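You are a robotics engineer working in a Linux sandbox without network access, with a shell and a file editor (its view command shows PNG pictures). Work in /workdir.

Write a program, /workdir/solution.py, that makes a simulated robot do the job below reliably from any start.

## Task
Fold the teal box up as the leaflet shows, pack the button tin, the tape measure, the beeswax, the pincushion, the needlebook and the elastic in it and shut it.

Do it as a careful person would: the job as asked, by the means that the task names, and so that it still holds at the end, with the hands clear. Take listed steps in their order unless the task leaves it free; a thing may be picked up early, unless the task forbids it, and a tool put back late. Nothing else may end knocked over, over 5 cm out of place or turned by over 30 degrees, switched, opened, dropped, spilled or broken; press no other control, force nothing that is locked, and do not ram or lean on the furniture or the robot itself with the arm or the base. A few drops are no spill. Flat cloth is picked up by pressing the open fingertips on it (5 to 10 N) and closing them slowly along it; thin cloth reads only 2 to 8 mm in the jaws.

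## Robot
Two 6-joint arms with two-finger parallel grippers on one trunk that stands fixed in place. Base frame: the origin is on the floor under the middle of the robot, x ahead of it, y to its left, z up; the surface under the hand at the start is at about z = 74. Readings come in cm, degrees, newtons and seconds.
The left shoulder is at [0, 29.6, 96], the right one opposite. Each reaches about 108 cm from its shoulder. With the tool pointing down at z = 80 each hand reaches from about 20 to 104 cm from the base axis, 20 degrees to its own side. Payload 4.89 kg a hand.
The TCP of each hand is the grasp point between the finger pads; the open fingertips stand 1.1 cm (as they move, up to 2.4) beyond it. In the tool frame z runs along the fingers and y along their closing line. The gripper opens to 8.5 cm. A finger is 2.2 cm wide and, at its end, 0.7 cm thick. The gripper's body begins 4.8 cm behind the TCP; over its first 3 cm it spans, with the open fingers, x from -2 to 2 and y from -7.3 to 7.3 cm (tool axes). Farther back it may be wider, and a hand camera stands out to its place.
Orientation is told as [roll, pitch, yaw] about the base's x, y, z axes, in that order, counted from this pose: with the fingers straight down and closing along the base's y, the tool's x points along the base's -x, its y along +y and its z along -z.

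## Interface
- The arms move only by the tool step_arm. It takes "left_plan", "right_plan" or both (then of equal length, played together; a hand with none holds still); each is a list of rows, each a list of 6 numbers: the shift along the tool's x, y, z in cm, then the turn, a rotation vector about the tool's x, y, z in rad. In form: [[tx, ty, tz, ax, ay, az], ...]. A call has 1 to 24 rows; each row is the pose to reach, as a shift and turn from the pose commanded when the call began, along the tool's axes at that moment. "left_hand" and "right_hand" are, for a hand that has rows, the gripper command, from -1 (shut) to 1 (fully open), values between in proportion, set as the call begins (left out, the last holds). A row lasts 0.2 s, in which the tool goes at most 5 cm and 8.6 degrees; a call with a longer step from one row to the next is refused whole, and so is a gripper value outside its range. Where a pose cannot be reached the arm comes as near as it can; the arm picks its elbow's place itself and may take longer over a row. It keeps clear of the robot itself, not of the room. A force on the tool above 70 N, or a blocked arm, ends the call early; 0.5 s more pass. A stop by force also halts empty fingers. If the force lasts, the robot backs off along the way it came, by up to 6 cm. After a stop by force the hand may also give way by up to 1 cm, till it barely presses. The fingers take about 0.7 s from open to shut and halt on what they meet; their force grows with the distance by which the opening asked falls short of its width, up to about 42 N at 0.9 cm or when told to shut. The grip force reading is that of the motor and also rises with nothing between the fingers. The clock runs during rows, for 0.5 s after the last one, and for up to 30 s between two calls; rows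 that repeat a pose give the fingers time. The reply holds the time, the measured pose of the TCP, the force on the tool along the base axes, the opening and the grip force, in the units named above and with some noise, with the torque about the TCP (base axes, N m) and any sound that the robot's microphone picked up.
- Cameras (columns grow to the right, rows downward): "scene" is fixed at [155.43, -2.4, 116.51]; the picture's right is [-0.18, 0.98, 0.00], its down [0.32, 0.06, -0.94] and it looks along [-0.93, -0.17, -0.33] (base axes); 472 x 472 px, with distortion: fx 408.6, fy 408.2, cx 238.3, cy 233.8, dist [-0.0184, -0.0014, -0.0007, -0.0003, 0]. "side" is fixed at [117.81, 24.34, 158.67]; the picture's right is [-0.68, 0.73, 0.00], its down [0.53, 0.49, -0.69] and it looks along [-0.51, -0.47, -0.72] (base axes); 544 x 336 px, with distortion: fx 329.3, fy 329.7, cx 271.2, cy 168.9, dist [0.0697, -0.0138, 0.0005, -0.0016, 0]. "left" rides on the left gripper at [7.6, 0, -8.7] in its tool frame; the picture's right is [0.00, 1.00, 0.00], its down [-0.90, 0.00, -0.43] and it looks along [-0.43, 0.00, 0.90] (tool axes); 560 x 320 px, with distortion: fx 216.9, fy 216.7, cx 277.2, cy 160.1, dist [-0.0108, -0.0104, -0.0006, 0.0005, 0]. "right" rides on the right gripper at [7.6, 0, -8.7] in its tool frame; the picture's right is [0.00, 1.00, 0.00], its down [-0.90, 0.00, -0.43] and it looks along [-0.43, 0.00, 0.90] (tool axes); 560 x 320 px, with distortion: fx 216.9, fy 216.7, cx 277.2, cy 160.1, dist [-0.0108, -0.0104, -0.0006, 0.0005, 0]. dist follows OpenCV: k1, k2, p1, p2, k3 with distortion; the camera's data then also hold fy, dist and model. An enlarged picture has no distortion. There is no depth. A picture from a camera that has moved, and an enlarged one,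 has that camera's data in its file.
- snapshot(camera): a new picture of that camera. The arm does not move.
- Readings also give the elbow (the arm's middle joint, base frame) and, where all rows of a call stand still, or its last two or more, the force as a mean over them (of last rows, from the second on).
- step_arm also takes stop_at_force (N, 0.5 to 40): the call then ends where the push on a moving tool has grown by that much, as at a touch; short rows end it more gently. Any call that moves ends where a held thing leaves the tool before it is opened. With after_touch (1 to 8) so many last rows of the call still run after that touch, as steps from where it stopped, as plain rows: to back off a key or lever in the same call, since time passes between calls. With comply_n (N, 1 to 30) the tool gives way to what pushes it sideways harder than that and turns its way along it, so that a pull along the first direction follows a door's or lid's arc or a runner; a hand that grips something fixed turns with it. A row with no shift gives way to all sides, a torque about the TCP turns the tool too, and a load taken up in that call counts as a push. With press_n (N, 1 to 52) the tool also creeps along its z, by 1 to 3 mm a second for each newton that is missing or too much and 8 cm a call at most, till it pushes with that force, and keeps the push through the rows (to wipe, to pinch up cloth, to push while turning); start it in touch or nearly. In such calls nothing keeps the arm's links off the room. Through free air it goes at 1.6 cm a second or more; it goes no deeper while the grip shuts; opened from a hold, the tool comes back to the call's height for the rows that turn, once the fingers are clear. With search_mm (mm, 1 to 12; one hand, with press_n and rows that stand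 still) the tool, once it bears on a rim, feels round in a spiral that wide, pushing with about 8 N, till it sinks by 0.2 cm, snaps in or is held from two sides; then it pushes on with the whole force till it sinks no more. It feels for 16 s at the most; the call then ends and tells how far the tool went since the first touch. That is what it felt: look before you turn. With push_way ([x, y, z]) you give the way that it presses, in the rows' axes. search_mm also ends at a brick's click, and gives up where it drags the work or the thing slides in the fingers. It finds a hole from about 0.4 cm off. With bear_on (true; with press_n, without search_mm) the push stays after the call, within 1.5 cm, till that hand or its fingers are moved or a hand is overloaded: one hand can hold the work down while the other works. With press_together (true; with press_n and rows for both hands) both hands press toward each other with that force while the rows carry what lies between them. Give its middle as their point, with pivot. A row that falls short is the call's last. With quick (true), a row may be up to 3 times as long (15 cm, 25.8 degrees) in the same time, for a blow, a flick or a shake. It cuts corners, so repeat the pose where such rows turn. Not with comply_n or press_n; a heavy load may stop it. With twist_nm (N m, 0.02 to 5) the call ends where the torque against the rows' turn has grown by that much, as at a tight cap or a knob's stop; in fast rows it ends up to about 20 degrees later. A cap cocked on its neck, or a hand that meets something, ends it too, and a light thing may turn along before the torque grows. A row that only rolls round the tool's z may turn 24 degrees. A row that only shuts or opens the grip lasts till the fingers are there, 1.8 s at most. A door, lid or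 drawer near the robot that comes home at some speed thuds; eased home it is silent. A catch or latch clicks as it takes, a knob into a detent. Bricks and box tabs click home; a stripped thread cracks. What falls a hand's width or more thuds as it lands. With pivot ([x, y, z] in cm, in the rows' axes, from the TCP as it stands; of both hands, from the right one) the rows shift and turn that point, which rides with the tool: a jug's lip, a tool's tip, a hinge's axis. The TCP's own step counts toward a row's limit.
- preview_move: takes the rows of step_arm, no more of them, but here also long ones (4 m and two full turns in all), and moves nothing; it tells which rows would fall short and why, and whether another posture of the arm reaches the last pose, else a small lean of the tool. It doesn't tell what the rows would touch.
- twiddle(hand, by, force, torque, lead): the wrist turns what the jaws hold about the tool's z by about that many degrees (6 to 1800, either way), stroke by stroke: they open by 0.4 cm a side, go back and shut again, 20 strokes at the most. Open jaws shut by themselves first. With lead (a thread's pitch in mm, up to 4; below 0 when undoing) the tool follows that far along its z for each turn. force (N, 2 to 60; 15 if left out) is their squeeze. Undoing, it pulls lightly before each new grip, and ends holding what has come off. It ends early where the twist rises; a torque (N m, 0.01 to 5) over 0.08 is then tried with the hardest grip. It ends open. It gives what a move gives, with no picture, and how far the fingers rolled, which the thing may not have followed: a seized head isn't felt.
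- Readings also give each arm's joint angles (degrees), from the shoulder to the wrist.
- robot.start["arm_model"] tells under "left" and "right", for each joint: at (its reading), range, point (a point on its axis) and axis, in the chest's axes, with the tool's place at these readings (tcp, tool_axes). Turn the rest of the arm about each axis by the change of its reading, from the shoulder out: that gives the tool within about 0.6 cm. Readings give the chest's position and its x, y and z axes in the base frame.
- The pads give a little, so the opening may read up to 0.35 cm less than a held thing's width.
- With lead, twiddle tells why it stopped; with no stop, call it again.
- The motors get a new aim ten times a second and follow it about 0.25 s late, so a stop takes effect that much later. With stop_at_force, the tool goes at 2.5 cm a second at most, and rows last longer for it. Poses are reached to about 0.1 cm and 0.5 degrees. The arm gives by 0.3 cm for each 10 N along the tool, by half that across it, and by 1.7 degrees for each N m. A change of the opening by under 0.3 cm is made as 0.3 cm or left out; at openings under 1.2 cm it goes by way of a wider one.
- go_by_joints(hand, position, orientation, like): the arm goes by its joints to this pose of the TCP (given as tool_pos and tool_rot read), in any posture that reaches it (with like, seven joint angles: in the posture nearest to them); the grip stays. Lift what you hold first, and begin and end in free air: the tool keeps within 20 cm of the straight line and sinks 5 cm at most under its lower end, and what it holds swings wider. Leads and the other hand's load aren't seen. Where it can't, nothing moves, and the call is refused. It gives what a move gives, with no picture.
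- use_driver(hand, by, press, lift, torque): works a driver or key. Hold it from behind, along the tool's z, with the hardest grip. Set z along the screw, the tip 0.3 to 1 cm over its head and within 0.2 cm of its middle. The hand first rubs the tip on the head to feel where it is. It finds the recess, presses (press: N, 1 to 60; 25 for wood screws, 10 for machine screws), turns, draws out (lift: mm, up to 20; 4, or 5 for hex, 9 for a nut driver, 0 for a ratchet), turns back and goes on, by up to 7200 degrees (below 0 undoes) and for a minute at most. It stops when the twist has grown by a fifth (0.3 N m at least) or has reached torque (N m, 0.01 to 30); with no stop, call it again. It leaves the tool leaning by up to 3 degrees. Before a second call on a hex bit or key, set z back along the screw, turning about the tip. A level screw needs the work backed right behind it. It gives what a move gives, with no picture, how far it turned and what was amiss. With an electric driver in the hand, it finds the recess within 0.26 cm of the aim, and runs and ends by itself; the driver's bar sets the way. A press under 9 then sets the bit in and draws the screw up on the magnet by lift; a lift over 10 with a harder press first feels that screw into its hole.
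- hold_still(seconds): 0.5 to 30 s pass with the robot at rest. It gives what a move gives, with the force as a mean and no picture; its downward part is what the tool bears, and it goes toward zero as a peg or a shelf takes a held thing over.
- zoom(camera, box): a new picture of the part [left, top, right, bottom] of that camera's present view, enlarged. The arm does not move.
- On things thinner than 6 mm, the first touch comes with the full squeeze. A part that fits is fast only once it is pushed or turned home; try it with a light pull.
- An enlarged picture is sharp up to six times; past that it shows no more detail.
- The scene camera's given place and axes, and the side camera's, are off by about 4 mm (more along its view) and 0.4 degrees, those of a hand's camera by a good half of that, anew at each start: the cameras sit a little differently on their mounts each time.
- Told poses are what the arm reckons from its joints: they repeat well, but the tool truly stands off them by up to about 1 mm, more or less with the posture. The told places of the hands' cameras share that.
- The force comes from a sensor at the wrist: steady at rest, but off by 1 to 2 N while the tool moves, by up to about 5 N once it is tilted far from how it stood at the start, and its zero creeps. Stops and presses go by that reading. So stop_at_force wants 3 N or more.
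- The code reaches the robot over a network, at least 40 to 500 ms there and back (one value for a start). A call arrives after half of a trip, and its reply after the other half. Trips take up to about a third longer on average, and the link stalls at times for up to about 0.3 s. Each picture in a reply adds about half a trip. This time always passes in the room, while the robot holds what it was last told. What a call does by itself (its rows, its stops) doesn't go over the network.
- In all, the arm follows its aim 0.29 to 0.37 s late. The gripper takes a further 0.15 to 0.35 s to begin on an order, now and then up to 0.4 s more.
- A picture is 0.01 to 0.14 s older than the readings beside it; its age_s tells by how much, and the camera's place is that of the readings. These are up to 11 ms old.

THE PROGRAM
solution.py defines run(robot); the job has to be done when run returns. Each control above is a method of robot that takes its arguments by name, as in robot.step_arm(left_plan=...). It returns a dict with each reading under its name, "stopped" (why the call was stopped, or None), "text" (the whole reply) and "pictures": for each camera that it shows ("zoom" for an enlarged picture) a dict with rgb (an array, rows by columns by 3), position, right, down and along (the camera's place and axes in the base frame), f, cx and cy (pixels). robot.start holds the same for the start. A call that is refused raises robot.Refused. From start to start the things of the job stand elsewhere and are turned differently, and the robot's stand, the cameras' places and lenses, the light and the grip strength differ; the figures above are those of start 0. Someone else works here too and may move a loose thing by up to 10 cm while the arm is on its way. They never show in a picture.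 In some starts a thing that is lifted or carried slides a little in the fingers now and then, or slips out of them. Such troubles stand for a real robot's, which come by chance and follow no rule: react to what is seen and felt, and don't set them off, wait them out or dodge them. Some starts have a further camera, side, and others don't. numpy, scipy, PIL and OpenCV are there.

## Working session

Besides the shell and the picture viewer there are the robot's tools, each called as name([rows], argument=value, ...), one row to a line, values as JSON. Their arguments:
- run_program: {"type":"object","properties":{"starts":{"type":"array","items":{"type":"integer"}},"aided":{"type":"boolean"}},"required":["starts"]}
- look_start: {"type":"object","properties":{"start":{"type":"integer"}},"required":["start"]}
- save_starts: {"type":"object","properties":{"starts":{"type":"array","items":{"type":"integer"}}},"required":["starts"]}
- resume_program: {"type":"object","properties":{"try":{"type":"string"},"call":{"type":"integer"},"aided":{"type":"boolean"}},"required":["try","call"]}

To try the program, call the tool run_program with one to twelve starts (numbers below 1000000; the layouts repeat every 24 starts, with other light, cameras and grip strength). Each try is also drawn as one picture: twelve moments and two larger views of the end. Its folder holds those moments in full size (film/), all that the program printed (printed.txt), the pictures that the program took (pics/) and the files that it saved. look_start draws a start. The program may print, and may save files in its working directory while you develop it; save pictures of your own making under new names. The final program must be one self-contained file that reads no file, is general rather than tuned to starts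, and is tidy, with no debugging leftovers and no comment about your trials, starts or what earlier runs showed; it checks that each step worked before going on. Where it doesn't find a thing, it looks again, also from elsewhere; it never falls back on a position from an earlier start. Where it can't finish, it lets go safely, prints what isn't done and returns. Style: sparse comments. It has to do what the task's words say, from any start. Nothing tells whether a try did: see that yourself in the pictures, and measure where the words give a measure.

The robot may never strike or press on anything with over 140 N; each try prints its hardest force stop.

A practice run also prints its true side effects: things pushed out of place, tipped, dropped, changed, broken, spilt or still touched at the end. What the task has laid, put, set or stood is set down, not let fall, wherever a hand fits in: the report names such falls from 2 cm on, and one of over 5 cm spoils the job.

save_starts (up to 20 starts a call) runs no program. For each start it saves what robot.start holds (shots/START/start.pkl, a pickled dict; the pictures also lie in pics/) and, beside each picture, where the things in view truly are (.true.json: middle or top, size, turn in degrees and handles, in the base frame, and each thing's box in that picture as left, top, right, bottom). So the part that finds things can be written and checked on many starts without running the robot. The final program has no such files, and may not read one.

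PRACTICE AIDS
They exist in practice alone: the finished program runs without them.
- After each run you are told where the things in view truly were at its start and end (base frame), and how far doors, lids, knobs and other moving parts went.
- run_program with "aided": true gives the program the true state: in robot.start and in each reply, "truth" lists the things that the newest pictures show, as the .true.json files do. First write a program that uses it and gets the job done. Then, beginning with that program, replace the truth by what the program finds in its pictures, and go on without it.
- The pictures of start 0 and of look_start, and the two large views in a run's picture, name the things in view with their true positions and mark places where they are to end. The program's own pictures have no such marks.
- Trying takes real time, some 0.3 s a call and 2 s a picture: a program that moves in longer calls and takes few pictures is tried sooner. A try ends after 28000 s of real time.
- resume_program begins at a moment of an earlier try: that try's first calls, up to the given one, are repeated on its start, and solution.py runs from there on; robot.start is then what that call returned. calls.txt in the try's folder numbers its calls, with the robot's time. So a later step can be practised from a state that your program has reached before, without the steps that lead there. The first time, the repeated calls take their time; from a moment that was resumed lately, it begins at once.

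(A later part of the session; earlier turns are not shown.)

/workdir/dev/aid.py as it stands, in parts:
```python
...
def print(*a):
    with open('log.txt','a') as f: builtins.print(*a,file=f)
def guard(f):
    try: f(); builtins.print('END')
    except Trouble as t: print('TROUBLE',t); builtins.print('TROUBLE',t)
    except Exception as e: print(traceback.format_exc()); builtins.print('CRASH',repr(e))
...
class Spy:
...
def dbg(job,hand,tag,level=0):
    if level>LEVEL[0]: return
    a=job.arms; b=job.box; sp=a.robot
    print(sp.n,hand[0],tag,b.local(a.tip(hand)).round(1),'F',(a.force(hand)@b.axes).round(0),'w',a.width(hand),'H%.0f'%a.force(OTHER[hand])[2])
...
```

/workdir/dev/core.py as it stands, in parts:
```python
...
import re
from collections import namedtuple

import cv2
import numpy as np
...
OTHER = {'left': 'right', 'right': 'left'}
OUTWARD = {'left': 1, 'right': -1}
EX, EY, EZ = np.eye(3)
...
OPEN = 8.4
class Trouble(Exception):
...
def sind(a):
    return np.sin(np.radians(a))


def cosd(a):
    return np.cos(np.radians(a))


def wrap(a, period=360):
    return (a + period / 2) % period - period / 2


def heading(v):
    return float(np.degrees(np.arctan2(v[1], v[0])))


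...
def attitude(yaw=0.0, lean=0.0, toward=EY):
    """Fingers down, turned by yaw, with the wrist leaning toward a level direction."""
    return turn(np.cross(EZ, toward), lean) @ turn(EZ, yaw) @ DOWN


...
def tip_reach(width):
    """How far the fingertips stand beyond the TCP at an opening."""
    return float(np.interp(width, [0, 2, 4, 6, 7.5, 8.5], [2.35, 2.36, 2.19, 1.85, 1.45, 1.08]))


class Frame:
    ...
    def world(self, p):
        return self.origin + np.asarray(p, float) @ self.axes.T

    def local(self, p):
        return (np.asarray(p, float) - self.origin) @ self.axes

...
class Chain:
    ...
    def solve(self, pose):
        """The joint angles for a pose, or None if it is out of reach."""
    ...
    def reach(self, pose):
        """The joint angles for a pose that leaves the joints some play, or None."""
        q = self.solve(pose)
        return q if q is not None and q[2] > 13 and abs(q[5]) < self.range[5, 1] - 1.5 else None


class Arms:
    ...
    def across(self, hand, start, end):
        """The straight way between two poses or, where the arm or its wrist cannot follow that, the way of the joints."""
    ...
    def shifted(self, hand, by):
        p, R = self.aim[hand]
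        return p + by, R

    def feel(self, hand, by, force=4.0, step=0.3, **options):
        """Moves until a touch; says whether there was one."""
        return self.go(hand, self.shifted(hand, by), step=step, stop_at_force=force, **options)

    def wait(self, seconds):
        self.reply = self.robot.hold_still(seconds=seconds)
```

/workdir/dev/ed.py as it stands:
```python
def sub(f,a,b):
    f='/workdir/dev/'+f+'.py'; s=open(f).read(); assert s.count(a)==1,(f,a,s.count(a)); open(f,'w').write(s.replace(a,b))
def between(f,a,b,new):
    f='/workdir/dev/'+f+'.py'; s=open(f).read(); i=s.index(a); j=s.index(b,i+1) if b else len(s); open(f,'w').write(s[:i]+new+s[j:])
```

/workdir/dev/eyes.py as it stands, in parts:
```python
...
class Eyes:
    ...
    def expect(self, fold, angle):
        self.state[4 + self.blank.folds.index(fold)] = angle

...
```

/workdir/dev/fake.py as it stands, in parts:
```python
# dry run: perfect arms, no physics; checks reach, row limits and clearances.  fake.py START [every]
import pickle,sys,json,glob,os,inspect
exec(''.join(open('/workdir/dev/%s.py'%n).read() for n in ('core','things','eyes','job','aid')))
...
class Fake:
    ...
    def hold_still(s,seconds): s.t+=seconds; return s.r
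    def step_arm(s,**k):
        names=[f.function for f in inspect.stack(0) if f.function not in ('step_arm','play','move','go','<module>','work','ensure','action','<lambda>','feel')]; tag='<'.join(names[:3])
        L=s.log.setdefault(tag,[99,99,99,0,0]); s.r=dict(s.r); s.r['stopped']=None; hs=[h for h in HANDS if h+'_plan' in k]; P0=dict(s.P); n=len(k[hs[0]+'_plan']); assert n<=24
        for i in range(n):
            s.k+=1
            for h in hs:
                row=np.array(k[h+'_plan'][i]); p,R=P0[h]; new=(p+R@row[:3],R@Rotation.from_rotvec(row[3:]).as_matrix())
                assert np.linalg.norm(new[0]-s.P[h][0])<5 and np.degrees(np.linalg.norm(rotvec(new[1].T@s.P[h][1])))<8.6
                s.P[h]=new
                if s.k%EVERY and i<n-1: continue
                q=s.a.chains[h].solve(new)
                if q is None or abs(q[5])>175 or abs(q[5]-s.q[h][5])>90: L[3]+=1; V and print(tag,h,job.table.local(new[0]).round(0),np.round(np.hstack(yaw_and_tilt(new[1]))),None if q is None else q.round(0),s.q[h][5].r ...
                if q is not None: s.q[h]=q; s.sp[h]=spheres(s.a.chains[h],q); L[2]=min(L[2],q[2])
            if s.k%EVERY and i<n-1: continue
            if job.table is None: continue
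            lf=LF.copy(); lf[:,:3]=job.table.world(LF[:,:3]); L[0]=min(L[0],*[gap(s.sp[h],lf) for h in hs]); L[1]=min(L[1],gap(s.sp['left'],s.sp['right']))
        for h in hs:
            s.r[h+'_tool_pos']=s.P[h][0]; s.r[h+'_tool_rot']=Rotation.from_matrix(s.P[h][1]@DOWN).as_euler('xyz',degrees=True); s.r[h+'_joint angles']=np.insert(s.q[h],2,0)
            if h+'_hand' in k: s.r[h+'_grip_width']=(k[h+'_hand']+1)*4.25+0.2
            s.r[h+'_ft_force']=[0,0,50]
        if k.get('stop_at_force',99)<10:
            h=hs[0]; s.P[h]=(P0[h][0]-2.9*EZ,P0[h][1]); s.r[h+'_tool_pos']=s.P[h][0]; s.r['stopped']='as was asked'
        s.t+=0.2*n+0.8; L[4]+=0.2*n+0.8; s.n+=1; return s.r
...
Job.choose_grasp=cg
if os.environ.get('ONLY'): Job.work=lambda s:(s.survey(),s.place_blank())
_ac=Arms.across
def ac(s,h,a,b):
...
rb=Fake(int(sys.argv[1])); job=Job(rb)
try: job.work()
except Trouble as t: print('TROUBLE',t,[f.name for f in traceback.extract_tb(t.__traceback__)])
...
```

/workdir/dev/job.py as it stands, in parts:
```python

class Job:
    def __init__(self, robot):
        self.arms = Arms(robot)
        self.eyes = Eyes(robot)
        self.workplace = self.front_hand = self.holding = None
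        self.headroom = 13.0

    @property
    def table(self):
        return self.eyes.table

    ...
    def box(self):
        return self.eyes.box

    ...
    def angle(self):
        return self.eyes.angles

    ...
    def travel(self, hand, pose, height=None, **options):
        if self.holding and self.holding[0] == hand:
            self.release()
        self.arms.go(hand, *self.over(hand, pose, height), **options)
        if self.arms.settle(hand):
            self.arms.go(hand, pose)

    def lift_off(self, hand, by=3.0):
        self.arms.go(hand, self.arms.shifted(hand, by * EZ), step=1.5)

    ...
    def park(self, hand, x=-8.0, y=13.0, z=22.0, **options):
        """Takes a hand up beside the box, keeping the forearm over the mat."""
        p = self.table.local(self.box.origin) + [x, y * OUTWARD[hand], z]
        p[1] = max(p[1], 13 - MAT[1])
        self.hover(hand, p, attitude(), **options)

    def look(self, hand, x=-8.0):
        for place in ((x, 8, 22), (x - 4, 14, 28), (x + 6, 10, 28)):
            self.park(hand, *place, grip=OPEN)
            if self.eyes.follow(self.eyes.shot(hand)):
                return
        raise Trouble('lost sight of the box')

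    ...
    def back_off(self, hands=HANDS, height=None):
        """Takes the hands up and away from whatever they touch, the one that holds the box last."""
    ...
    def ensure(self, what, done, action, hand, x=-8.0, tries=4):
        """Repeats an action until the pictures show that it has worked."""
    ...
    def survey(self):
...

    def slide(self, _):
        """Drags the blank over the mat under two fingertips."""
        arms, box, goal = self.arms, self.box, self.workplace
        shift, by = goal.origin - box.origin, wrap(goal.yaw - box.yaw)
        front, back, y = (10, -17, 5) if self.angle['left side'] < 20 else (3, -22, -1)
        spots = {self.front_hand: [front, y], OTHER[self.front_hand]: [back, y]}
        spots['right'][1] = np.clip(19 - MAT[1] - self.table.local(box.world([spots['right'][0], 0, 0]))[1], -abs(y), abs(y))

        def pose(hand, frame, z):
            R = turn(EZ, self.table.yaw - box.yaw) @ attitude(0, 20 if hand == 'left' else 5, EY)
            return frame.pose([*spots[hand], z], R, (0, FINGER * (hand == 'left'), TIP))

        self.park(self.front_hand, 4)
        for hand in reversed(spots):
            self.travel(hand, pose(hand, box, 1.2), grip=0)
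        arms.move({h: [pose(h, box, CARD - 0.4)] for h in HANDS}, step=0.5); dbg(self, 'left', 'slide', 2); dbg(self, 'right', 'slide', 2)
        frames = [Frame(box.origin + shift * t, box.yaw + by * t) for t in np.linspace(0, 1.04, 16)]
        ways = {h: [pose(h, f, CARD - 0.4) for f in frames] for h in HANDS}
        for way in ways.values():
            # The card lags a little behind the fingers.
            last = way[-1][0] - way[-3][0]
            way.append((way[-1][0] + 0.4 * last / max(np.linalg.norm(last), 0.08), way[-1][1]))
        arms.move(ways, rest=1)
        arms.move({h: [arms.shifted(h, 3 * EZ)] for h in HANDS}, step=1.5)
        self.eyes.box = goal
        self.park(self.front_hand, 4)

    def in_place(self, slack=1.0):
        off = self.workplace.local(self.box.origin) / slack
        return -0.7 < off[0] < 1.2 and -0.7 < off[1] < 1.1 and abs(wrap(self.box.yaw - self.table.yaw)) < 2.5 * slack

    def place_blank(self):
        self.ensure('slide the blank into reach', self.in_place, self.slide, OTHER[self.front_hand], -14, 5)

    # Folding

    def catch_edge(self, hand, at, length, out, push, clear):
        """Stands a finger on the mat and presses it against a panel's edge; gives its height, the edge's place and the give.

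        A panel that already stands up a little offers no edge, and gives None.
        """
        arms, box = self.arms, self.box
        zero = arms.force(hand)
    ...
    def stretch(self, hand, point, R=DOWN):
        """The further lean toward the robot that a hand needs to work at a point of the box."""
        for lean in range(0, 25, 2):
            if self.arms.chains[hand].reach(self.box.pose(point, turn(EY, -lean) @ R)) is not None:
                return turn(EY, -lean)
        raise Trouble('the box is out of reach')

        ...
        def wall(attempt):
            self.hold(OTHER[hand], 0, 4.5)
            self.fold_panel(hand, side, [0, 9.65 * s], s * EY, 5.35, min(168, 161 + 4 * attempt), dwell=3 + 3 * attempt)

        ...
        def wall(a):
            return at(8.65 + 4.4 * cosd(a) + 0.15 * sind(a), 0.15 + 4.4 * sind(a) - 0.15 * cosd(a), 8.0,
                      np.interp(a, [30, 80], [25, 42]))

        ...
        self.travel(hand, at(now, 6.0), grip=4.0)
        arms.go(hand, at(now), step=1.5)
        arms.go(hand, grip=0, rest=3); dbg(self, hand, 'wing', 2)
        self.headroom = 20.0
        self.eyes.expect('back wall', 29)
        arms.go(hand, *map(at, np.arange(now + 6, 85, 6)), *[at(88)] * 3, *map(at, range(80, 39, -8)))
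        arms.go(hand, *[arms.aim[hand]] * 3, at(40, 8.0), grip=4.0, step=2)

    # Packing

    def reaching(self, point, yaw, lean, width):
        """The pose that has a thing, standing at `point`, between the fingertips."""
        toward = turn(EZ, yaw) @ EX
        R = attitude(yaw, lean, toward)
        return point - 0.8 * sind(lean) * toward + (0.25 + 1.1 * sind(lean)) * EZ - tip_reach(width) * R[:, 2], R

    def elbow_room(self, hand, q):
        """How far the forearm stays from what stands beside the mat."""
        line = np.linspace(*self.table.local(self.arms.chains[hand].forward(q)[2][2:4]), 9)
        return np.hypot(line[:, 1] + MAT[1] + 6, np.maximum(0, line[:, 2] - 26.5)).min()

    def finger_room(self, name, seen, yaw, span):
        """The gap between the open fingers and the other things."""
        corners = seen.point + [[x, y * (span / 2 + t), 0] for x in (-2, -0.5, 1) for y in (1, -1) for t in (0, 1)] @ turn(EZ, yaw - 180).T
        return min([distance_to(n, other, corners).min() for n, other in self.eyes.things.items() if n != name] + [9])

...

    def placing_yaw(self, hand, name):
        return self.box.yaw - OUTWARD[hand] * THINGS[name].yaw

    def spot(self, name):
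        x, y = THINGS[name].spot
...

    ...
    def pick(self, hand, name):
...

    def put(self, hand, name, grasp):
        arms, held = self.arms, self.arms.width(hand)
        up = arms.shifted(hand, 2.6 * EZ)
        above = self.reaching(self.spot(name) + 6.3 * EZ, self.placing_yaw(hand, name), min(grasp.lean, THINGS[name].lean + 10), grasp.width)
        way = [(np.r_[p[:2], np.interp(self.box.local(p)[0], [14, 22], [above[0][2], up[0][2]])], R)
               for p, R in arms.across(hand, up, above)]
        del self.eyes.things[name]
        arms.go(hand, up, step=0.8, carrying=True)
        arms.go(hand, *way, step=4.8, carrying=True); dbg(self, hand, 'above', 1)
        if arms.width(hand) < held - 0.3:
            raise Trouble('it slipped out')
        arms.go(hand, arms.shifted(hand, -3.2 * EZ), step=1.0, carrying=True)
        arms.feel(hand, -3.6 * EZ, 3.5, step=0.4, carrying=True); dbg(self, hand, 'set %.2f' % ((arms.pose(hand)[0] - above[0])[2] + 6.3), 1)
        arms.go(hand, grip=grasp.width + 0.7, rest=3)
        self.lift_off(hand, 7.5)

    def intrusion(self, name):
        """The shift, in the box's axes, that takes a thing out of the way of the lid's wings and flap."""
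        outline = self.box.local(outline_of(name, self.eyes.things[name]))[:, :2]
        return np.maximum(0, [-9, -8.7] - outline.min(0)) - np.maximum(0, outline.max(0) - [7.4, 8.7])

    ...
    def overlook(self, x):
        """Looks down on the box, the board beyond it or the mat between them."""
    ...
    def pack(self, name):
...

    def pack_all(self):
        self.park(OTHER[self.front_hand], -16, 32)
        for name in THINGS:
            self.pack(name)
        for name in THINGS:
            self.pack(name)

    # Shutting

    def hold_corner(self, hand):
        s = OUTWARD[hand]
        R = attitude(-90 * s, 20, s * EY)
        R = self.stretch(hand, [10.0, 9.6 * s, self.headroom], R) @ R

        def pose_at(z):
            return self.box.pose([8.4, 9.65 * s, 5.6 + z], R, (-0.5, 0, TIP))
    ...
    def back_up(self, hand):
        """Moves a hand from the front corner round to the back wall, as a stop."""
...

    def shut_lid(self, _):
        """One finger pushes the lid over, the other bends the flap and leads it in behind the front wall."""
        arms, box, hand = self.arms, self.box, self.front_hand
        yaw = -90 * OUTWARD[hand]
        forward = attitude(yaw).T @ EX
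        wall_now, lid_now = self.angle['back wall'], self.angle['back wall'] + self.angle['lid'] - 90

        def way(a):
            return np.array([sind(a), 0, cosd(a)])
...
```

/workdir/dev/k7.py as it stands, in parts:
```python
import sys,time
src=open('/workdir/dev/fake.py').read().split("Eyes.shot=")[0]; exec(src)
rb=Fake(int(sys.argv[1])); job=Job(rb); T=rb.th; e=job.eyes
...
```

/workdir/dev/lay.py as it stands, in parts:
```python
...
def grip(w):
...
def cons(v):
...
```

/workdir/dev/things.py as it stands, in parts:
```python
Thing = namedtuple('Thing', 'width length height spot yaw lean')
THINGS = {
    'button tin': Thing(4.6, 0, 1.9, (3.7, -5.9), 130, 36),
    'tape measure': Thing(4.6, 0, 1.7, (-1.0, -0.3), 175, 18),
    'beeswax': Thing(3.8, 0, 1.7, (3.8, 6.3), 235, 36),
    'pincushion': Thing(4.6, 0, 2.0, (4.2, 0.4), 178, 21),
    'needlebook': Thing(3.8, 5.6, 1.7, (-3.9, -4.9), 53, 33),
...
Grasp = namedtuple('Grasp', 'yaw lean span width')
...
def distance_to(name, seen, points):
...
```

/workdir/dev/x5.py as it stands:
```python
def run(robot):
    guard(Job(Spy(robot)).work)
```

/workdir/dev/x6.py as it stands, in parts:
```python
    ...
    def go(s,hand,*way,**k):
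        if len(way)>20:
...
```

View /workdir/dev/a.png

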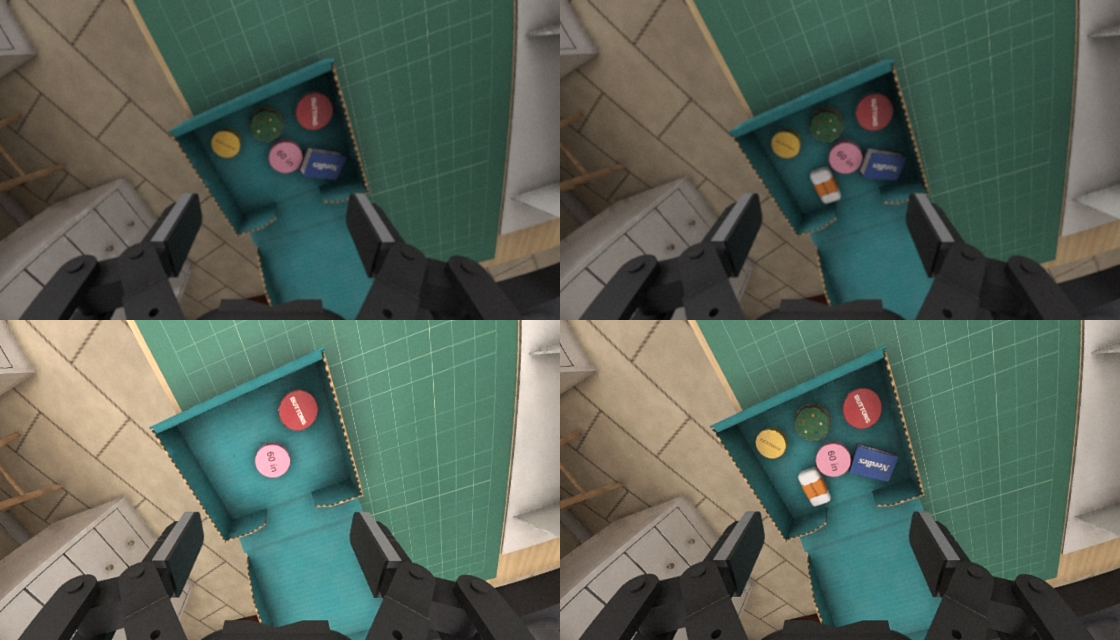

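```bash
cd /workdir; cat dev/lay.py; grep -h ground runs/048_start*/log.txt | awk '{print $6,$8,$10}' | sort -k3,3 -k2,2n | tr '\n' ';'
```

```text
exec(open('/workdir/dev/old/core.py').read())
import sys
from scipy.optimize import minimize
IT=[('tin',4.6,0,1.9),('tape',4.6,0,1.7),('wax',3.8,0,1.7),('pin',4.6,0,2.0),('book',3.8,5.6,1.7),('el',3.0,5.6,1.7)]
def grip(w):
    P=[]
    for s in np.r_[0:10.1:0.35]:
        o=np.interp(s,[0,3.2,4.6,5.6,9.5],[w/2+.7,w/2+.85,w/2+3.05,w/2+3.05,6.6]); hx=1.1 if s<3.3 else 1.4
        for sg in (1,-1):
            for x in (-hx,0,hx):
                P.append([x,sg*o,-s])
                if s<3: P.append([x,sg*w/2,-s])
    return np.array(P)
G=[grip(i[1]+0.9) for i in IT]
def sdf(P,it,c,yaw):
    d=P[:,:2]-c
    if not it[2]: r=np.hypot(*d.T)-it[1]/2
    else:
        d=np.abs(d@turn(EZ,yaw)[:2,:2])-[it[2]/2,it[1]/2]; r=np.hypot(*np.maximum(d,0).T)+np.minimum(d.max(1),0)
    return np.maximum(r,P[:,2]-0.3-it[3])
def outline(it,c,yaw):
    if not it[2]: a=np.radians(np.arange(0,360,15)); q=np.c_[np.cos(a),np.sin(a)]*it[1]/2
    else: t=np.linspace(-1,1,7); q=np.r_[np.c_[t,t*0+1],np.c_[t,t*0-1],np.c_[t*0+1,t],np.c_[t*0-1,t]]*[it[2]/2,it[1]/2]@turn(EZ,yaw)[:2,:2].T
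    return np.c_[q+c,np.ones(len(q))]
LEANS=[(35,42),(18,),(35,42),(22,),(35,),(18,)]
def cons(v):
    v=v.reshape(6,3); C=[]
    for k,it in enumerate(IT):
        c,yaw=v[k,:2],v[k,2]*20; O=outline(it,c,yaw)
        C+=[6.9-O[:,0].max(),O[:,0].min()+7.6,8.7-O[:,1].max(),O[:,1].min()+8.7]
        for j in range(k): C.append(sdf(O,IT[j],v[j,:2],v[j,2]*20).min()+0.2)
        for lean in LEANS[k]:
            R=attitude(yaw,lean,turn(EZ,yaw)@EX); P=G[k]@R.T+[c[0],c[1],0.3+0.3+1.1*sind(lean)]+0.45*R[:,2]*[1,1,0]
            up=P[:,2]-5.45
            for d in (7.85-P[:,0],P[:,0]+8.0,9.5-P[:,1],P[:,1]+9.5): C.append(np.maximum(d,up).min())
            for j in range(k): C.append(sdf(P,IT[j],v[j,:2],v[j,2]*20).min())
    return np.array(C)
rng=np.random.default_rng(int(sys.argv[1])); import time; t0=time.time(); res=[]
while time.time()-t0<60:
    sl=np.array([(4.1,-5.8,135),(-1.8,-1.2,175),(4.3,6,225),(4,.2,180),(-4.2,-5.8,50),(-2.5,4.4,188)],float)+rng.normal(0,1,(6,3))*[.4,.4,10]
    B=[(0,9.5)]*6; B[2]=(10.6,15)
    sl[:,2]/=20; sl[:,2]=np.clip(sl[:,2],*np.array(B).T); x=np.r_[sl.ravel(),-1]
    r=minimize(lambda x:-x[-1],x,method='SLSQP',bounds=sum([[(-7,7),(-8,8),b] for b in B],[])+[(-5,2)],constraints={'type':'ineq','fun':lambda x:cons(x[:-1])-x[-1]},options={'maxiter':40,'eps':0.02})
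    res.append((cons(r.x[:-1]).min(),r.x[:-1].reshape(6,3)*[1,1,20]))
res.sort(key=lambda r:-r[0]); print(len(res))
for m,v in res[:4]: print(round(m,2),v.round(1).tolist())
-180 18 5.2;-180 18 5.2;-180 18 5.2;-181 18 5.2;-180 22 5.2;-163 36 6.0;-163 36 6.0;-163 36 6.0;-163 36 6.0;-164 40 6.0;-186 33 6.4;-186 33 6.4;-186 33 6.4;-181 18 6.8;-182 18 6.8;-182 18 6.8;-182 18 6.8;-185 18 6.8;-208 18 6.8;-245 25 6.8;-248 25 6.8;-248 25 6.8;-236 29 6.8;-231 41 6.8;-216 44 6.8;-228 44 6.8;-228 44 6.8;-237 44 6.8;-237 44 6.8;-196 41 6.9;
```

```bash
cd /workdir/dev; sed -e 's/^LEANS=.*/LEANS=[(29,),(10,),(26,),(15,),(25,),(8,)]/' -e 's/\.min()+0\.2)/.min()-0.15)/' -e 's/<60:/<100:/' -e 's/C+=\[6.9-O\[:,0\].max(),O\[:,0\].min()+7.6,8.7-O\[:,1\].max(),O\[:,1\].min()+8.7\]/C+=[7.2-O[:,0].max(),O[:,0].min()+8.0,8.7-O[:,1].max(),O[:,1].min()+8.7]/' -e 's/\[.4,.4,10\]/[.8,.8,14]/' lay.py > lay2.py; cat >> lay2.py <<'E'
old=np.array([(3.7,-5.9,130),(-1,-.3,175),(3.8,6.3,235),(4.2,.4,178),(-3.9,-4.9,53),(-4.3,4,180)])/[1,1,20]; print('old',cons(old.ravel()).min())
E
(python3 lay2.py 1 & python3 lay2.py 2; wait)
```

```text
302
0.34 [[3.0, -6.0, 122.7], [-0.6, -0.8, 185.9], [4.1, 6.1, 229.9], [4.4, 0.3, 178.2], [-4.3, -5.1, 38.8], [-3.1, 4.2, 183.0]]
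0.34 [[3.5, -6.0, 129.3], [-0.4, -1.1, 183.6], [4.1, 6.0, 228.7], [4.5, 0.3, 185.0], [-4.3, -5.0, 43.4], [-1.4, 4.2, 189.5]]
0.34 [[3.1, -5.9, 124.6], [-0.7, -0.7, 173.1], [4.1, 6.0, 225.0], [4.4, 0.3, 179.6], [-4.3, -5.1, 42.3], [-3.3, 4.1, 190.0]]
0.34 [[3.9, -6.0, 130.2], [-0.6, -0.8, 184.0], [4.2, 6.1, 226.5], [4.4, 0.2, 185.8], [-4.3, -5.1, 37.7], [-3.2, 4.2, 189.9]]
old 0.17523585638409003
234
0.33 [[3.2, -5.8, 122.4], [-0.5, -1.0, 183.1], [3.3, 6.1, 243.5], [4.4, 0.4, 180.1], [-4.4, -5.0, 47.0], [-2.9, 3.9, 175.1]]
0.33 [[3.4, -6.1, 129.4], [-0.4, -0.5, 178.1], [3.7, 6.4, 235.9], [4.6, 0.3, 189.6], [-3.8, -5.0, 57.7], [-3.4, 4.2, 190.0]]
0.33 [[2.6, -5.4, 134.4], [-0.4, -0.5, 155.3], [3.9, 6.4, 233.5], [4.6, 0.7, 188.7], [-3.9, -4.9, 54.7], [-3.5, 4.1, 190.0]]
0.33 [[4.0, -5.4, 137.2], [-0.6, -0.8, 158.0], [3.9, 6.4, 234.1], [4.3, 0.7, 176.4], [-4.3, -5.2, 34.1], [-2.9, 4.2, 190.0]]
old 0.17523585638409003
```

```bash
cd /workdir/dev; python3 - <<'P'
s=open('lay2.py').read(); s=s[:s.index('rng=')]
s+='''
rng=np.random.default_rng(int(sys.argv[1])); import time; t0=time.time(); res=[]
B=np.array([(30,190),(30,190),(195,300),(30,190),(20,190),(30,190)])/20
def f(x): return np.log(np.exp(-cons(x)/0.2).sum())
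while time.time()-t0<400:
    S=np.array([(4,-5),(0,0),(4,5),(4,0),(-4,-5),(-4,4)],float)
    if rng.random()<.8: S=np.array([(x,y) for x in (-3.5,3.5) for y in (-5.5,0,5.5)],float)[rng.permutation(6)]
    x=np.c_[S+rng.normal(0,.7,(6,2)),rng.uniform(*B.T)].ravel()
    r=minimize(f,x,method='SLSQP',bounds=sum([[(-7,7),(-8,8),tuple(b)] for b in B],[]),options={'maxiter':35,'eps':0.02})
    res.append((r.fun,cons(r.x).min(),r.x.reshape(6,3)*[1,1,20]))
res.sort(key=lambda r:r[0]); print(len(res))
for a,m,v in res[:5]: print(round(a,2),round(m,2),v.round(1).tolist())
print('old',f((np.array([(3.7,-5.9,130),(-1,-.3,175),(3.8,6.3,235),(4.2,.4,178),(-3.9,-4.9,53),(-4.3,4,180)])/[1,1,20]).ravel()))
'''
open('lay2.py','w').write(s)
P
(OMP_NUM_THREADS=1 python3 lay2.py 1 & OMP_NUM_THREADS=1 python3 lay2.py 2; wait)
```

```text
782
-0.42 0.45 [[3.0, -5.1, 132.4], [-0.4, -0.3, 149.8], [0.8, 5.8, 243.5], [4.5, 2.0, 171.9], [-4.1, -4.8, 40.9], [-4.6, 3.8, 182.9]]
-0.36 0.47 [[3.3, -5.4, 131.8], [-0.5, -0.3, 174.8], [0.9, 5.8, 248.4], [4.4, 1.7, 170.1], [-4.1, -4.9, 41.4], [-4.5, 3.8, 184.1]]
0.14 0.33 [[-4.8, 0.7, 30.0], [1.4, 1.1, 90.8], [4.5, 5.2, 223.4], [-1.7, 5.6, 89.1], [3.3, -4.4, 114.2], [-2.1, -4.9, 113.4]]
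0.19 0.34 [[4.2, -5.3, 144.0], [-2.1, -5.6, 61.2], [4.4, 5.4, 224.1], [-1.7, 5.6, 87.5], [1.6, 0.2, 110.2], [-4.2, -0.4, 30.0]]
0.24 0.33 [[2.4, -5.7, 120.2], [-0.6, -0.6, 87.3], [2.6, 5.9, 237.9], [4.5, 0.5, 157.5], [-4.3, -4.9, 47.0], [-2.8, 4.6, 59.6]]
old 0.7417476429901583
782
0.14 0.35 [[2.1, -5.5, 107.7], [-0.7, -0.1, 85.5], [1.4, 5.3, 249.9], [4.5, 0.5, 153.1], [-4.2, -4.8, 40.9], [-4.6, 4.1, 180.9]]
0.25 0.34 [[2.7, -5.8, 135.9], [-0.6, -0.4, 130.0], [2.8, 6.0, 234.0], [4.5, 0.4, 158.3], [-4.1, -4.9, 42.6], [-2.4, 5.3, 91.7]]
0.26 0.19 [[-3.8, -5.6, 47.1], [2.3, -0.5, 30.0], [-3.0, 6.2, 300.0], [2.9, -5.8, 118.2], [-4.0, 0.4, 35.9], [2.2, 5.3, 89.9]]
0.29 0.31 [[4.4, 0.0, 161.5], [1.7, -5.8, 95.6], [-0.5, -0.3, 198.9], [1.3, 5.7, 89.8], [-4.4, -4.7, 20.0], [-4.2, 3.5, 30.0]]
0.46 0.01 [[2.4, -5.3, 126.8], [-0.6, -0.5, 97.0], [0.9, 5.8, 248.2], [4.4, 1.6, 169.4], [-4.3, -4.8, 58.0], [-4.6, 3.8, 182.3]]
old 0.7417476429901583
```

```bash
cd /workdir/dev; python3 - <<'P'
from ed import *
between('things',"    'button tin': Thing","}\nMAT",'''    'button tin': Thing(4.6, 0, 1.9, (3.2, -5.3), 132, 29),
    'tape measure': Thing(4.6, 0, 1.7, (-0.45, -0.3), 172, 10),
    'beeswax': Thing(3.8, 0, 1.7, (0.9, 5.8), 246, 26),
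    'pincushion': Thing(4.6, 0, 2.0, (4.4, 1.8), 171, 15),
    'needlebook': Thing(3.8, 5.6, 1.7, (-4.1, -4.85), 41, 25),
    'elastic': Thing(3.0, 5.6, 1.7, (-4.5, 3.8), 183, 8),
''')
between('job',"    def finger_room(","    def placing_yaw(",'''    def finger_room(self, name, pose, span):
        """The gap between the open fingers and the other things or the box."""
        outline = [(x, s * (span / 2 + y), tip_reach(span) - z) for x in (-1.2, 1.2) for s in (1, -1)
                   for y, z in ((0, 0), (0.9, 0), (0.9, 1.6), (0.9, 3.2), (3, 4.6), (3, 6))]
        points = pose[0] + outline @ pose[1].T
        gaps = [(np.abs(self.box.local(points) - [-10, 0, 0]) - [18.8, 9.8, 5.7]).max(1)]
        gaps += [np.maximum(distance_to(n, other, points), points[:, 2] - other.point[2] - 2.2)
                 for n, other in self.eyes.things.items() if n != name]
        return np.min(gaps)

    def choose_grasp(self, hand, name, seen):
        """The turn, lean and opening that reach a thing with the forearm and the fingers clear of the rest."""
        thing, chain, options = THINGS[name], self.arms.chains[hand], []
        natural = heading(chain.points[0] - seen.point)
        for yaw in natural + np.arange(-90, 91, 3):
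            grips = [(thing.width, 0, 0.5)]
            if thing.length:
                grips = [(thing.width, abs(wrap(yaw - seen.yaw, 180)), 0.2), (thing.length, abs(wrap(yaw - seen.yaw + 90, 180)), 1.5)]
            for width, askew, weight in grips:
                for play in (2.2, 1.2):
                    span = width / cosd(askew) + 2.2 * sind(askew) + play
                    if askew < 26 and span <= OPEN:
                        cost = weight * abs(yaw - natural) + 3 * askew - 25 * play
                        options += [(cost + 1.5 * abs(lean - thing.lean - 4), Grasp(yaw, lean, span, width)) for lean in range(2, 47, 4)]
        roll = chain.solve(self.reaching(self.box.origin, self.placing_yaw(hand, name), thing.lean, thing.width))[5]
        best = np.inf, None
        for cost, grasp in sorted(options):
            if cost > best[0]:
                break
            p, R = self.reaching(seen.point, *grasp[:3])
            if chain.stretch((p, R)) > chain.span:
                continue
            cost += 150 * max(0, 0.5 - self.finger_room(name, (p, R), grasp.span))
            q = chain.reach((p, R)) if cost < best[0] else None
            if q is not None and self.elbow_room(hand, q) > 6.9 and chain.reach((p + 7 * EZ, R)) is not None:
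                best = min(best, (cost + 40 * max(0, 9 - self.elbow_room(hand, q)) + 60 * (q[5] * roll < 0), grasp))
        if best[1] is None:
            raise Trouble(f'the {name} is out of reach')
        return best[1]

''')
sub('job','''            if chain.stretch((p, R)) > chain.span:
                continue
''','')
between('job',"    def put(self","    def intrusion(",'''    def set_down(self, hand, depth):
        arms = self.arms
        arms.feel(hand, -depth * EZ, 3.5, step=0.4, carrying=True); dbg(self, hand, 'set', 1)
        arms.go(hand, grip=arms.width(hand) + 0.8, rest=3)
        self.lift_off(hand, 7.5)

    def put(self, hand, name, grasp):
        arms, held = self.arms, self.arms.width(hand)
        lean = np.clip(THINGS[name].lean, grasp.lean - 18, grasp.lean + 18)
        up = arms.shifted(hand, 3.0 * EZ)
        above = self.reaching(self.spot(name) + 7.0 * EZ, self.placing_yaw(hand, name), lean, grasp.width)
        near = min(21, max(self.box.local(up[0])[0], 15))
        way = [(np.r_[p[:2], np.interp(self.box.local(p)[0], [near - 6, near], [above[0][2], up[0][2]])], R)
               for p, R in arms.across(hand, up, above)]
        del self.eyes.things[name]
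        try:
            arms.go(hand, up, (np.r_[up[0][:2], way[0][0][2]], up[1]), step=0.8, carrying=True)
            arms.go(hand, *way, step=4.8, carrying=True); dbg(self, hand, 'above', 2)
            arms.go(hand, arms.shifted(hand, -3.2 * EZ), step=1.0, carrying=True)
        except Trouble:
            arms.wait(0.5)
            if arms.width(hand) > held - 0.3:
                self.set_down(hand, 9.0)
            raise
        if arms.width(hand) < held - 0.3:
            raise Trouble('it slipped out')
        self.set_down(hand, 4.4)

''')
sub('job','''        near = min(21, max(self.box.local(up[0])[0], 15))
''','')
sub('job',"[near - 6, near]","[14, 22]")
between('job',"    def shut_lid(",None,'''    def lid_pose(self, point, lean, width):
        """The front hand's pose that has its rear fingertip at a point."""
        yaw = -90 * OUTWARD[self.front_hand]
        return self.box.pose(point, attitude(yaw, lean, EX), attitude(yaw).T @ EX * -width / 2 + tip_reach(width) * EZ)

    def lid_slant(self):
        return self.angle['back wall'] + self.angle['lid'] - 90

    def tip_lid(self):
        """Pushes the lid up and over with one finger of the open hand, while the other hand holds the box."""
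        arms, hand, wall_now, lid_now = self.arms, self.front_hand, self.angle['back wall'], self.lid_slant()

        def behind(wall, lid, back=0.0, up=0.0):
            # Only the fingertip goes behind the lid at first, so that the flap stays out of the fingers' links.
            lean = np.interp(lid, [-30, 0], [-32, -20])
            point = on_lid(wall, lid, np.interp(lid, [-60, -30, 0, 30], [0.4, 1.0, 1.8, 3.0]))
            return self.lid_pose(point + up * slant(lean) - back * slant(lean + 90), lean, OPEN)

        lids = np.r_[np.arange(lid_now - 2, 58, 5), 60]
        walls = np.interp(lids, [lids[0], max(0, lids[0] + 15)], [wall_now - 2, 88])
        self.travel(hand, behind(walls[0], lids[0], 2.5, 6), 26, grip=OPEN)
        self.hold_corner(OTHER[hand])
        arms.go(hand, behind(walls[0], lids[0], 2.5), step=1.5); dbg(self, hand, 'near', 2)
        self.eyes.expect('back wall', 55)
        self.eyes.expect('lid', 55)
        arms.go(hand, *map(behind, walls, lids)); dbg(self, hand, 'lid60', 1)

    def lead_flap(self):
        """Bends the flap with the front finger and leads it in behind the front wall."""
        arms, hand, width = self.arms, self.front_hand, 4.4

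        def astride(lid, flap):
            hinge = on_lid(88, lid, 0)
            front = hinge - 0.15 * slant(lid - 90) + 2.9 * slant(lid + flap) + 0.15 * slant(lid + flap - 90)
            lean = lid - 90 + np.degrees(np.arcsin((hinge - front) @ slant(lid - 90) / width))
            return self.lid_pose(front - width * slant(90 + lean), lean, width)

        arms.go(hand, self.lid_pose(on_lid(89, 60, 2.5), -15, width), grip=width, step=0.7, rest=2)
        arms.go(hand, astride(61, 60), astride(63, 80), astride(65, 93), astride(67, 108), swing=4, rest=2); dbg(self, hand, 'flap', 1)
        arms.go(hand, *[astride(a, 108) for a in range(70, 79, 2)], step=0.4); dbg(self, hand, 'in', 1)
        arms.go(hand, self.lid_pose(on_lid(89, 79, 4.2), -20, width), swing=5)

    def shut_lid(self, _):
        arms, hand, other = self.arms, self.front_hand, OTHER[self.front_hand]
        wide_open = self.lid_slant() < 50
        if wide_open:
            self.tip_lid()
            self.back_up(other)
            self.lead_flap()
        else:
            self.travel(hand, self.lid_pose(on_lid(89, self.lid_slant() - 8, 4.2), -20, 4.4), grip=4.4)
        arms.go(hand, *[self.lid_pose(on_lid(89, a, 4.2), -20, 4.4) for a in (83, 87, 90)], step=1, rest=5); dbg(self, hand, 'shut', 1)
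        for name in ('back wall', 'lid', 'flap'):
            self.eyes.expect(name, 90)
        self.lift_off(hand, 8)
        if wide_open:
            arms.go(other, *[arms.shifted(other, self.box.axes @ by) for by in (-3 * EX, [-5, 12 * OUTWARD[other], 4])])
            self.park(other, -12, 24)

    def shut(self):
        self.ensure('shut the lid', lambda: self.lid_slant() > 84, self.shut_lid, self.front_hand, tries=3)

    def steps(self):
        return [('find the blank', self.survey),
                ('slide the blank into reach', self.place_blank),
                ('fold the left side and its ears', partial(self.fold_side, 'left')),
                ('fold the right side and its ears', partial(self.fold_side, 'right')),
                ('roll the front wall in', self.fold_front),
                ("fold the lid's wings and flap", self.crease_lid),
                ('raise the back wall', self.fold_back),
                *[(f'pack the {name}', partial(self.pack, name)) for name in THINGS],
                ('check the contents', self.check_contents),
                ('shut the lid', self.shut)]

    def recover(self):
        """Frees both hands, as far as the arms allow."""
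        for _ in range(3):
            try:
                return self.back_off()
            except (Trouble, self.arms.robot.Refused) as trouble:
                print(f'Backing off: {trouble}')

    def work(self, steps):
        for i, (what, step) in enumerate(steps):
            for _ in range(3):
                try:
                    step()
                    break
                except (Trouble, self.arms.robot.Refused) as trouble:
                    print(f'Trying to {what}: {trouble}')
                    self.recover()
            else:
                print('Not done: ' + '; '.join(what for what, _ in steps[i:]))
                return
        print('The box is folded, packed and shut.')


def run(robot):
    job = Job(robot)
    job.work(job.steps())
''')
between('job',"    def pack_all(","    # Shutting",'''    def check_contents(self):
        for name in THINGS:
            self.pack(name)

''')
sub('job','''    # Packing
''','''    def fold_back(self):
        if self.angle['back wall'] < 18 and self.front_hand == 'right':
            # The left front corner is pressed down while the lid is shut, so it has to stand on the mat.
            self.workplace = Frame(self.table.world([self.table.local(self.workplace.origin)[0], -11.2, 0]), self.table.yaw)
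            self.place_blank()
        self.ensure('raise the back wall', lambda: self.angle['back wall'] > 18, self.raise_back, self.front_hand, -18)
        self.park(OTHER[self.front_hand], -16, 32)

    # Packing
''')
sub('job','''

class Job:''','''

def slant(angle):
    """The direction that leans from upright toward the box's front."""
    return np.array([sind(angle), 0, cosd(angle)])


def on_lid(wall, lid, short):
    """A point on the lid's outer face, so far short of the flap, for the back wall's angle and the lid's slant."""
    return np.array([-8.65, 0, 0.15]) + 5.3 * slant(wall - 90) + (16.3 - short) * slant(lid) + 0.15 * slant(lid - 90)


class Job:''')
between('job',"    def place_blank(","    # Folding",'''    def place_blank(self):
        for slack in (1.0, 1.0, 1.0, 1.5, 2.0):
            if self.in_place(slack):
                return
            self.slide()
            self.look(OTHER[self.front_hand], -14)
        if not self.in_place(2.0):
            raise Trouble('the blank does not follow the fingers')

''')
sub('job',"def slide(self, _):","def slide(self):")
sub('core',"from collections import namedtuple\n","from collections import namedtuple\nfrom functools import partial\n")
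sub('fake',"try: job.work()","job.recover=lambda:sys.exit()\ntry: job.work(job.steps()[:2 if os.environ.get('ONLY') else 99])")
sub('fake',"if os.environ.get('ONLY'): Job.work=lambda s:(s.survey(),s.place_blank())\n","")
sub('fake',"def step_arm(s,**k):","def step_arm(s,**k):\n        if time.process_time()-s.__dict__.setdefault('c',time.process_time())>3: print('slow',time.process_time()-s.c,[f.function for f in inspect.stack(0)][3:7])\n        try: return s._step(**k)\n        finally: s.c=time.process_time()\n    def _step(s,**k):")
sub('fake',"('step_arm','play'","('step_arm','_step','play'")
sub('fake',"import pickle,","import time,pickle,")
open('x5.py','w').write('''def run(robot):
    job=Job(Spy(robot)); guard(lambda:job.work(job.steps()))
''')
P
python3 fake.py 0 3 v; python3 fake.py 17 3 v| grep -v 'lift_edge\|fold_panel\|tuck'; python3 fake.py 3 3 v | grep -v 'lift_edge\|fold_panel\|tuck'
```

```text
button tin [-230.   38.    7.    5.] [   6.   79.   29.  131.  121. -130.]
tape measure [-182.   14.    7.    5.] [   5.   62.   54.  131.   92. -173.]
beeswax [-163.   30.    6.    4.] [  8.  75.  35. 140.  86. 172.]
pincushion [-239.   26.    7.    5.] [   5.   64.   53.  130.  113. -119.]
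needlebook [-186.   30.    6.    4.] [   5.   72.   41.  143.   96. -170.]
elastic [-183.   10.    5.    3.] [  11.   68.   40.  118.   92. -167.]
The box is folded, packed and shut.
time 605 calls 233
travel<lift_edge<fold_panel                   leaflet 2.6 arms 4.0 elbow 54 unreachable 0
lift_edge<fold_panel<wall                     leaflet 3.1 arms 7.7 elbow 97 unreachable 0
fold_panel<wall<fold_side                     leaflet 2.7 arms 3.8 elbow 95 unreachable 0
tuck_front<roll<fold_front                    leaflet 14.6 arms 2.0 elbow 34 unreachable 0
lift_off<tuck_front<roll                      leaflet 17.6 arms 3.0 elbow 83 unreachable 0
fold_panel<crease_lid                         leaflet 4.0 arms 3.4 elbow 99 unreachable 0
lift_edge<fold_panel<flap                     leaflet 31.0 arms 2.9 elbow 99 unreachable 0
fold_panel<flap<crease_lid                    leaflet 31.3 arms 2.1 elbow 99 unreachable 0
lead_flap<shut_lid<shut                       leaflet 15.1 arms 3.4 elbow 61 unreachable 0
shut_lid<shut                                 leaflet 14.8 arms 3.4 elbow 99 unreachable 0
lift_off<shut_lid<shut                        leaflet 15.2 arms 3.7 elbow 99 unreachable 0
button tin [-164.   34.    7.    5.] [  -8.   67.   55.  156.   95. -173.]
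tape measure [-161.   14.    7.    5.] [  -9.   54.   73.  140.   92. -171.]
beeswax [-170.   30.    6.    4.] [-20.  53.  83. 166.  85. 171.]
pincushion [192.  18.   7.   5.] [  -5.   61.   60.  139.   92. -173.]
needlebook [-220.   30.    8.    6.] [-21.  61.  62. 139.  64. 123.]
elastic [-138.   10.    5.    3.] [ -14.   48.   82.  139.   95. -153.]
The box is folded, packed and shut.
time 603 calls 228
travel<hover<park                             leaflet 9.3 arms 2.5 elbow 24 unreachable 0
travel<hold_corner<tip_lid                    leaflet 3.5 arms 15.1 elbow 38 unreachable 0
hold_corner<tip_lid<shut_lid                  leaflet 3.2 arms 15.1 elbow 40 unreachable 0
lift_off<release<back_up                      leaflet 3.8 arms 4.0 elbow 38 unreachable 0
lead_flap<shut_lid<shut                       leaflet 30.3 arms 3.4 elbow 99 unreachable 0
shut_lid<shut                                 leaflet 10.5 arms 3.5 elbow 99 unreachable 0
lift_off<shut_lid<shut                        leaflet 32.0 arms 3.5 elbow 99 unreachable 0
button tin [-230.   38.    7.    5.] [   6.   79.   29.  131.  121. -130.]
tape measure [-182.   14.    7.    5.] [   5.   62.   54.  131.   92. -173.]
beeswax [-163.   30.    6.    4.] [  8.  76.  35. 140.  86. 172.]
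pincushion [-239.   26.    7.    5.] [   5.   64.   53.  130.  113. -119.]
needlebook [-186.   30.    6.    4.] [   5.   72.   41.  143.   96. -170.]
elastic [-183.   10.    5.    3.] [  11.   68.   40.  118.   92. -167.]
The box is folded, packed and shut.
time 604 calls 233
lead_flap<shut_lid<shut                       leaflet 15.1 arms 3.4 elbow 61 unreachable 0
shut_lid<shut                                 leaflet 14.8 arms 3.5 elbow 99 unreachable 0
lift_off<shut_lid<shut                        leaflet 14.9 arms 3.5 elbow 99 unreachable 0
```

```bash
cd /workdir/dev; python3 - <<'P'
s=open('lay2.py').read(); s=s[:s.index('rng=')]; exec(s)
v=np.array([(3.2,-5.3,132),(-.45,-.3,172),(.9,5.8,246),(4.4,1.8,171),(-4.1,-4.85,41),(-4.5,3.8,183)])/[1,1,20]
print('nominal',cons(v.ravel()).min())
for k in (4,5):
    o=IT[k]; IT[k]=(o[0],o[2],o[1],o[3]); G[k]=grip(o[2]+.9); print(o[0],'by length',cons(v.ravel()).min()); IT[k]=o; G[k]=grip(o[1]+.9)
L0=list(LEANS)
for k in range(6):
    for d in (-15,-8,8,15):
        LEANS[k]=(max(0,L0[k][0]+d),); print(IT[k][0],d,round(cons(v.ravel()).min(),2),end='; ')
    LEANS[k]=L0[k]; print()
P
cat > fake2.py <<'E'
# displaced things: reach and clearance of pick/put.  fake2.py START N
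import sys; a=sys.argv[1:]; sys.argv=['x',a[0],'2']
s=open('/workdir/dev/fake.py').read(); exec(s[:s.index('job.recover=')])
job.survey(); job.place_blank(); job.fold_back(); rng=np.random.default_rng(1); home={n:dict(rb.th[n]) for n in THINGS}
for it in range(int(a[1])):
    for n in THINGS: rb.th[n].update(home[n])
    k=it%6; name=list(THINGS)[k]
    for n in list(THINGS)[:k]: rb.th[n].update(centre=job.spot(n))
    while True:
        an=rng.uniform(0,360); d=rng.uniform(4,10); c=np.array(home[name]['centre'])+d*np.array([cosd(an),sind(an),0]); t=job.table.local(c)
        if -38<t[1]<-1 and all(np.linalg.norm((c-rb.th[n]['centre'])[:2])>5.6 for n in THINGS if n!=name): break
    rb.th[name].update(centre=c,yaw=home[name]['yaw']+rng.uniform(-40,40)); job.eyes.things={}; rb.log={}
    try:
        job.overlook(66); g=job.pick('%s'%job.front_hand,name); room=job.finger_room(name,job.reaching(job.eyes.things[name].point,*g[:3]),g.span); job.put(job.front_hand,name,g); job.overlook(40)
        Lg=np.array(list(rb.log.values())); bad=Lg[:,0].min()<2 or Lg[:,1].min()<2 or Lg[:,3].sum() or room<.3
        if bad or g.width>5: print(name,t[:2].round(0),np.round(g),'room %.1f leaflet %.1f arms %.1f unreach %d'%(room,Lg[:,0].min(),Lg[:,1].min(),Lg[:,3].sum()),min(rb.log,key=lambda k:rb.log[k][0]))
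    except Trouble as e: print(name,t[:2].round(0),'TROUBLE',e)
E
(python3 fake2.py 3 60 > /tmp/a 2>&1 & python3 fake2.py 17 60 > /tmp/b 2>&1; wait); cat /tmp/a; echo; cat /tmp/b
```

```text
nominal 0.4985369184355254
book by length 0.33024608536850497
el by length -0.3860322175138746
tin -15 0.17; tin -8 0.49; tin 8 0.5; tin 15 0.5; 
tape -15 0.5; tape -8 0.5; tape 8 0.5; tape 15 0.5; 
wax -15 0.5; wax -8 0.5; wax 8 0.5; wax 15 0.5; 
pin -15 0.5; pin -8 0.5; pin 8 0.5; pin 15 0.42; 
book -15 0.06; book -8 0.3; book 8 0.5; book 15 0.5; 
el -15 0.5; el -8 0.5; el 8 0.48; el 15 0.08; 
button tin [ 89. -35.] TROUBLE the button tin is out of reach
slow 18.825779693999998 ['go', 'travel', 'hover', 'overlook']
button tin [ 86. -37.] TROUBLE the button tin is out of reach
slow 16.056696877000004 ['go', 'travel', 'hover', 'overlook']
needlebook [ 77. -32.] [-239.   30.    8.    6.] room 10.9 leaflet 5.2 arms 22.3 unreach 0 pick
slow 12.152377637 ['go', 'travel', 'pick', '<module>']
button tin [ 82. -38.] [-132.   46.    7.    5.] room 2.1 leaflet -3.7 arms 18.6 unreach 0 pick
slow 4.05010231899999 ['go', 'travel', 'pick', '<module>']
needlebook [ 83. -29.] [-196.   42.    7.    4.] room 8.2 leaflet 1.8 arms 22.3 unreach 0 pick
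slow 5.342205738000004 ['go', 'travel', 'pick', '<module>']
button tin [ 80. -37.] [-239.   46.    7.    5.] room 2.1 leaflet 1.1 arms 18.6 unreach 0 pick
needlebook [ 90. -25.] TROUBLE the needlebook is out of reach
slow 9.720576277000006 ['go', 'travel', 'hover', 'overlook']
slow 11.751731356000008 ['go', 'travel', 'pick', '<module>']
button tin [ 77. -38.] [-239.   46.    7.    5.] room 2.6 leaflet 0.9 arms 18.6 unreach 0 pick
needlebook [ 87. -23.] TROUBLE the needlebook is out of reach
slow 9.216891328000003 ['go', 'travel', 'hover', 'overlook']
slow 18.160431075000005 ['go', 'travel', 'pick', '<module>']
slow 8.282058398000004 ['go', 'travel', 'pick', '<module>']
needlebook [ 90. -19.] TROUBLE the needlebook is out of reach
slow 10.297673696999993 ['go', 'travel', 'hover', 'overlook']
slow 12.737576225999987 ['go', 'travel', 'pick', '<module>']
slow 13.494305205999979 ['go', 'travel', 'pick', '<module>']

needlebook [ 77. -28.] [-221.   30.    8.    6.] room 8.5 leaflet 10.2 arms 13.3 unreach 0 pick
pincushion [ 69. -37.] [189.  18.   7.   5.] room 8.0 leaflet 0.9 arms 11.3 unreach 0 pick
needlebook [ 85. -22.] [-191.   30.    8.    6.] room 7.0 leaflet 16.1 arms 13.3 unreach 0 pick
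button tin [ 84. -29.] [-162.   34.    7.    5.] room 0.2 leaflet 7.4 arms 8.0 unreach 0 pick
pincushion [ 75. -37.] [191.  18.   7.   5.] room 4.8 leaflet 0.9 arms 11.3 unreach 0 pick
needlebook [ 82. -30.] [-214.   30.    8.    6.] room 11.7 leaflet 7.8 arms 13.3 unreach 0 pick
button tin [ 78. -37.] [193.  34.   7.   5.] room 3.5 leaflet 1.4 arms 8.0 unreach 0 pick
pincushion [ 66. -37.] [187.  18.   7.   5.] room 10.9 leaflet 0.9 arms 11.3 unreach 0 pick
needlebook [ 81. -32.] [-194.   30.    8.    6.] room 13.1 leaflet 6.5 arms 13.3 unreach 0 pick
button tin [ 85. -37.] [-164.   34.    7.    5.] room 3.7 leaflet 1.5 arms 8.0 unreach 0 pick
needlebook [ 76. -27.] [-224.   30.    8.    6.] room 7.8 leaflet 10.5 arms 13.3 unreach 0 pick
button tin [ 87. -37.] [-164.   34.    7.    5.] room 4.6 leaflet 1.0 arms 8.0 unreach 0 pick
needlebook [ 87. -24.] [-215.   30.    8.    6.] room 6.5 leaflet 14.3 arms 13.3 unreach 0 pick
button tin [ 78. -37.] [192.  34.   7.   5.] room 3.9 leaflet 1.0 arms 8.0 unreach 0 pick
button tin [ 83. -36.] [195.  34.   7.   5.] room 3.4 leaflet 1.6 arms 8.0 unreach 0 pick
```

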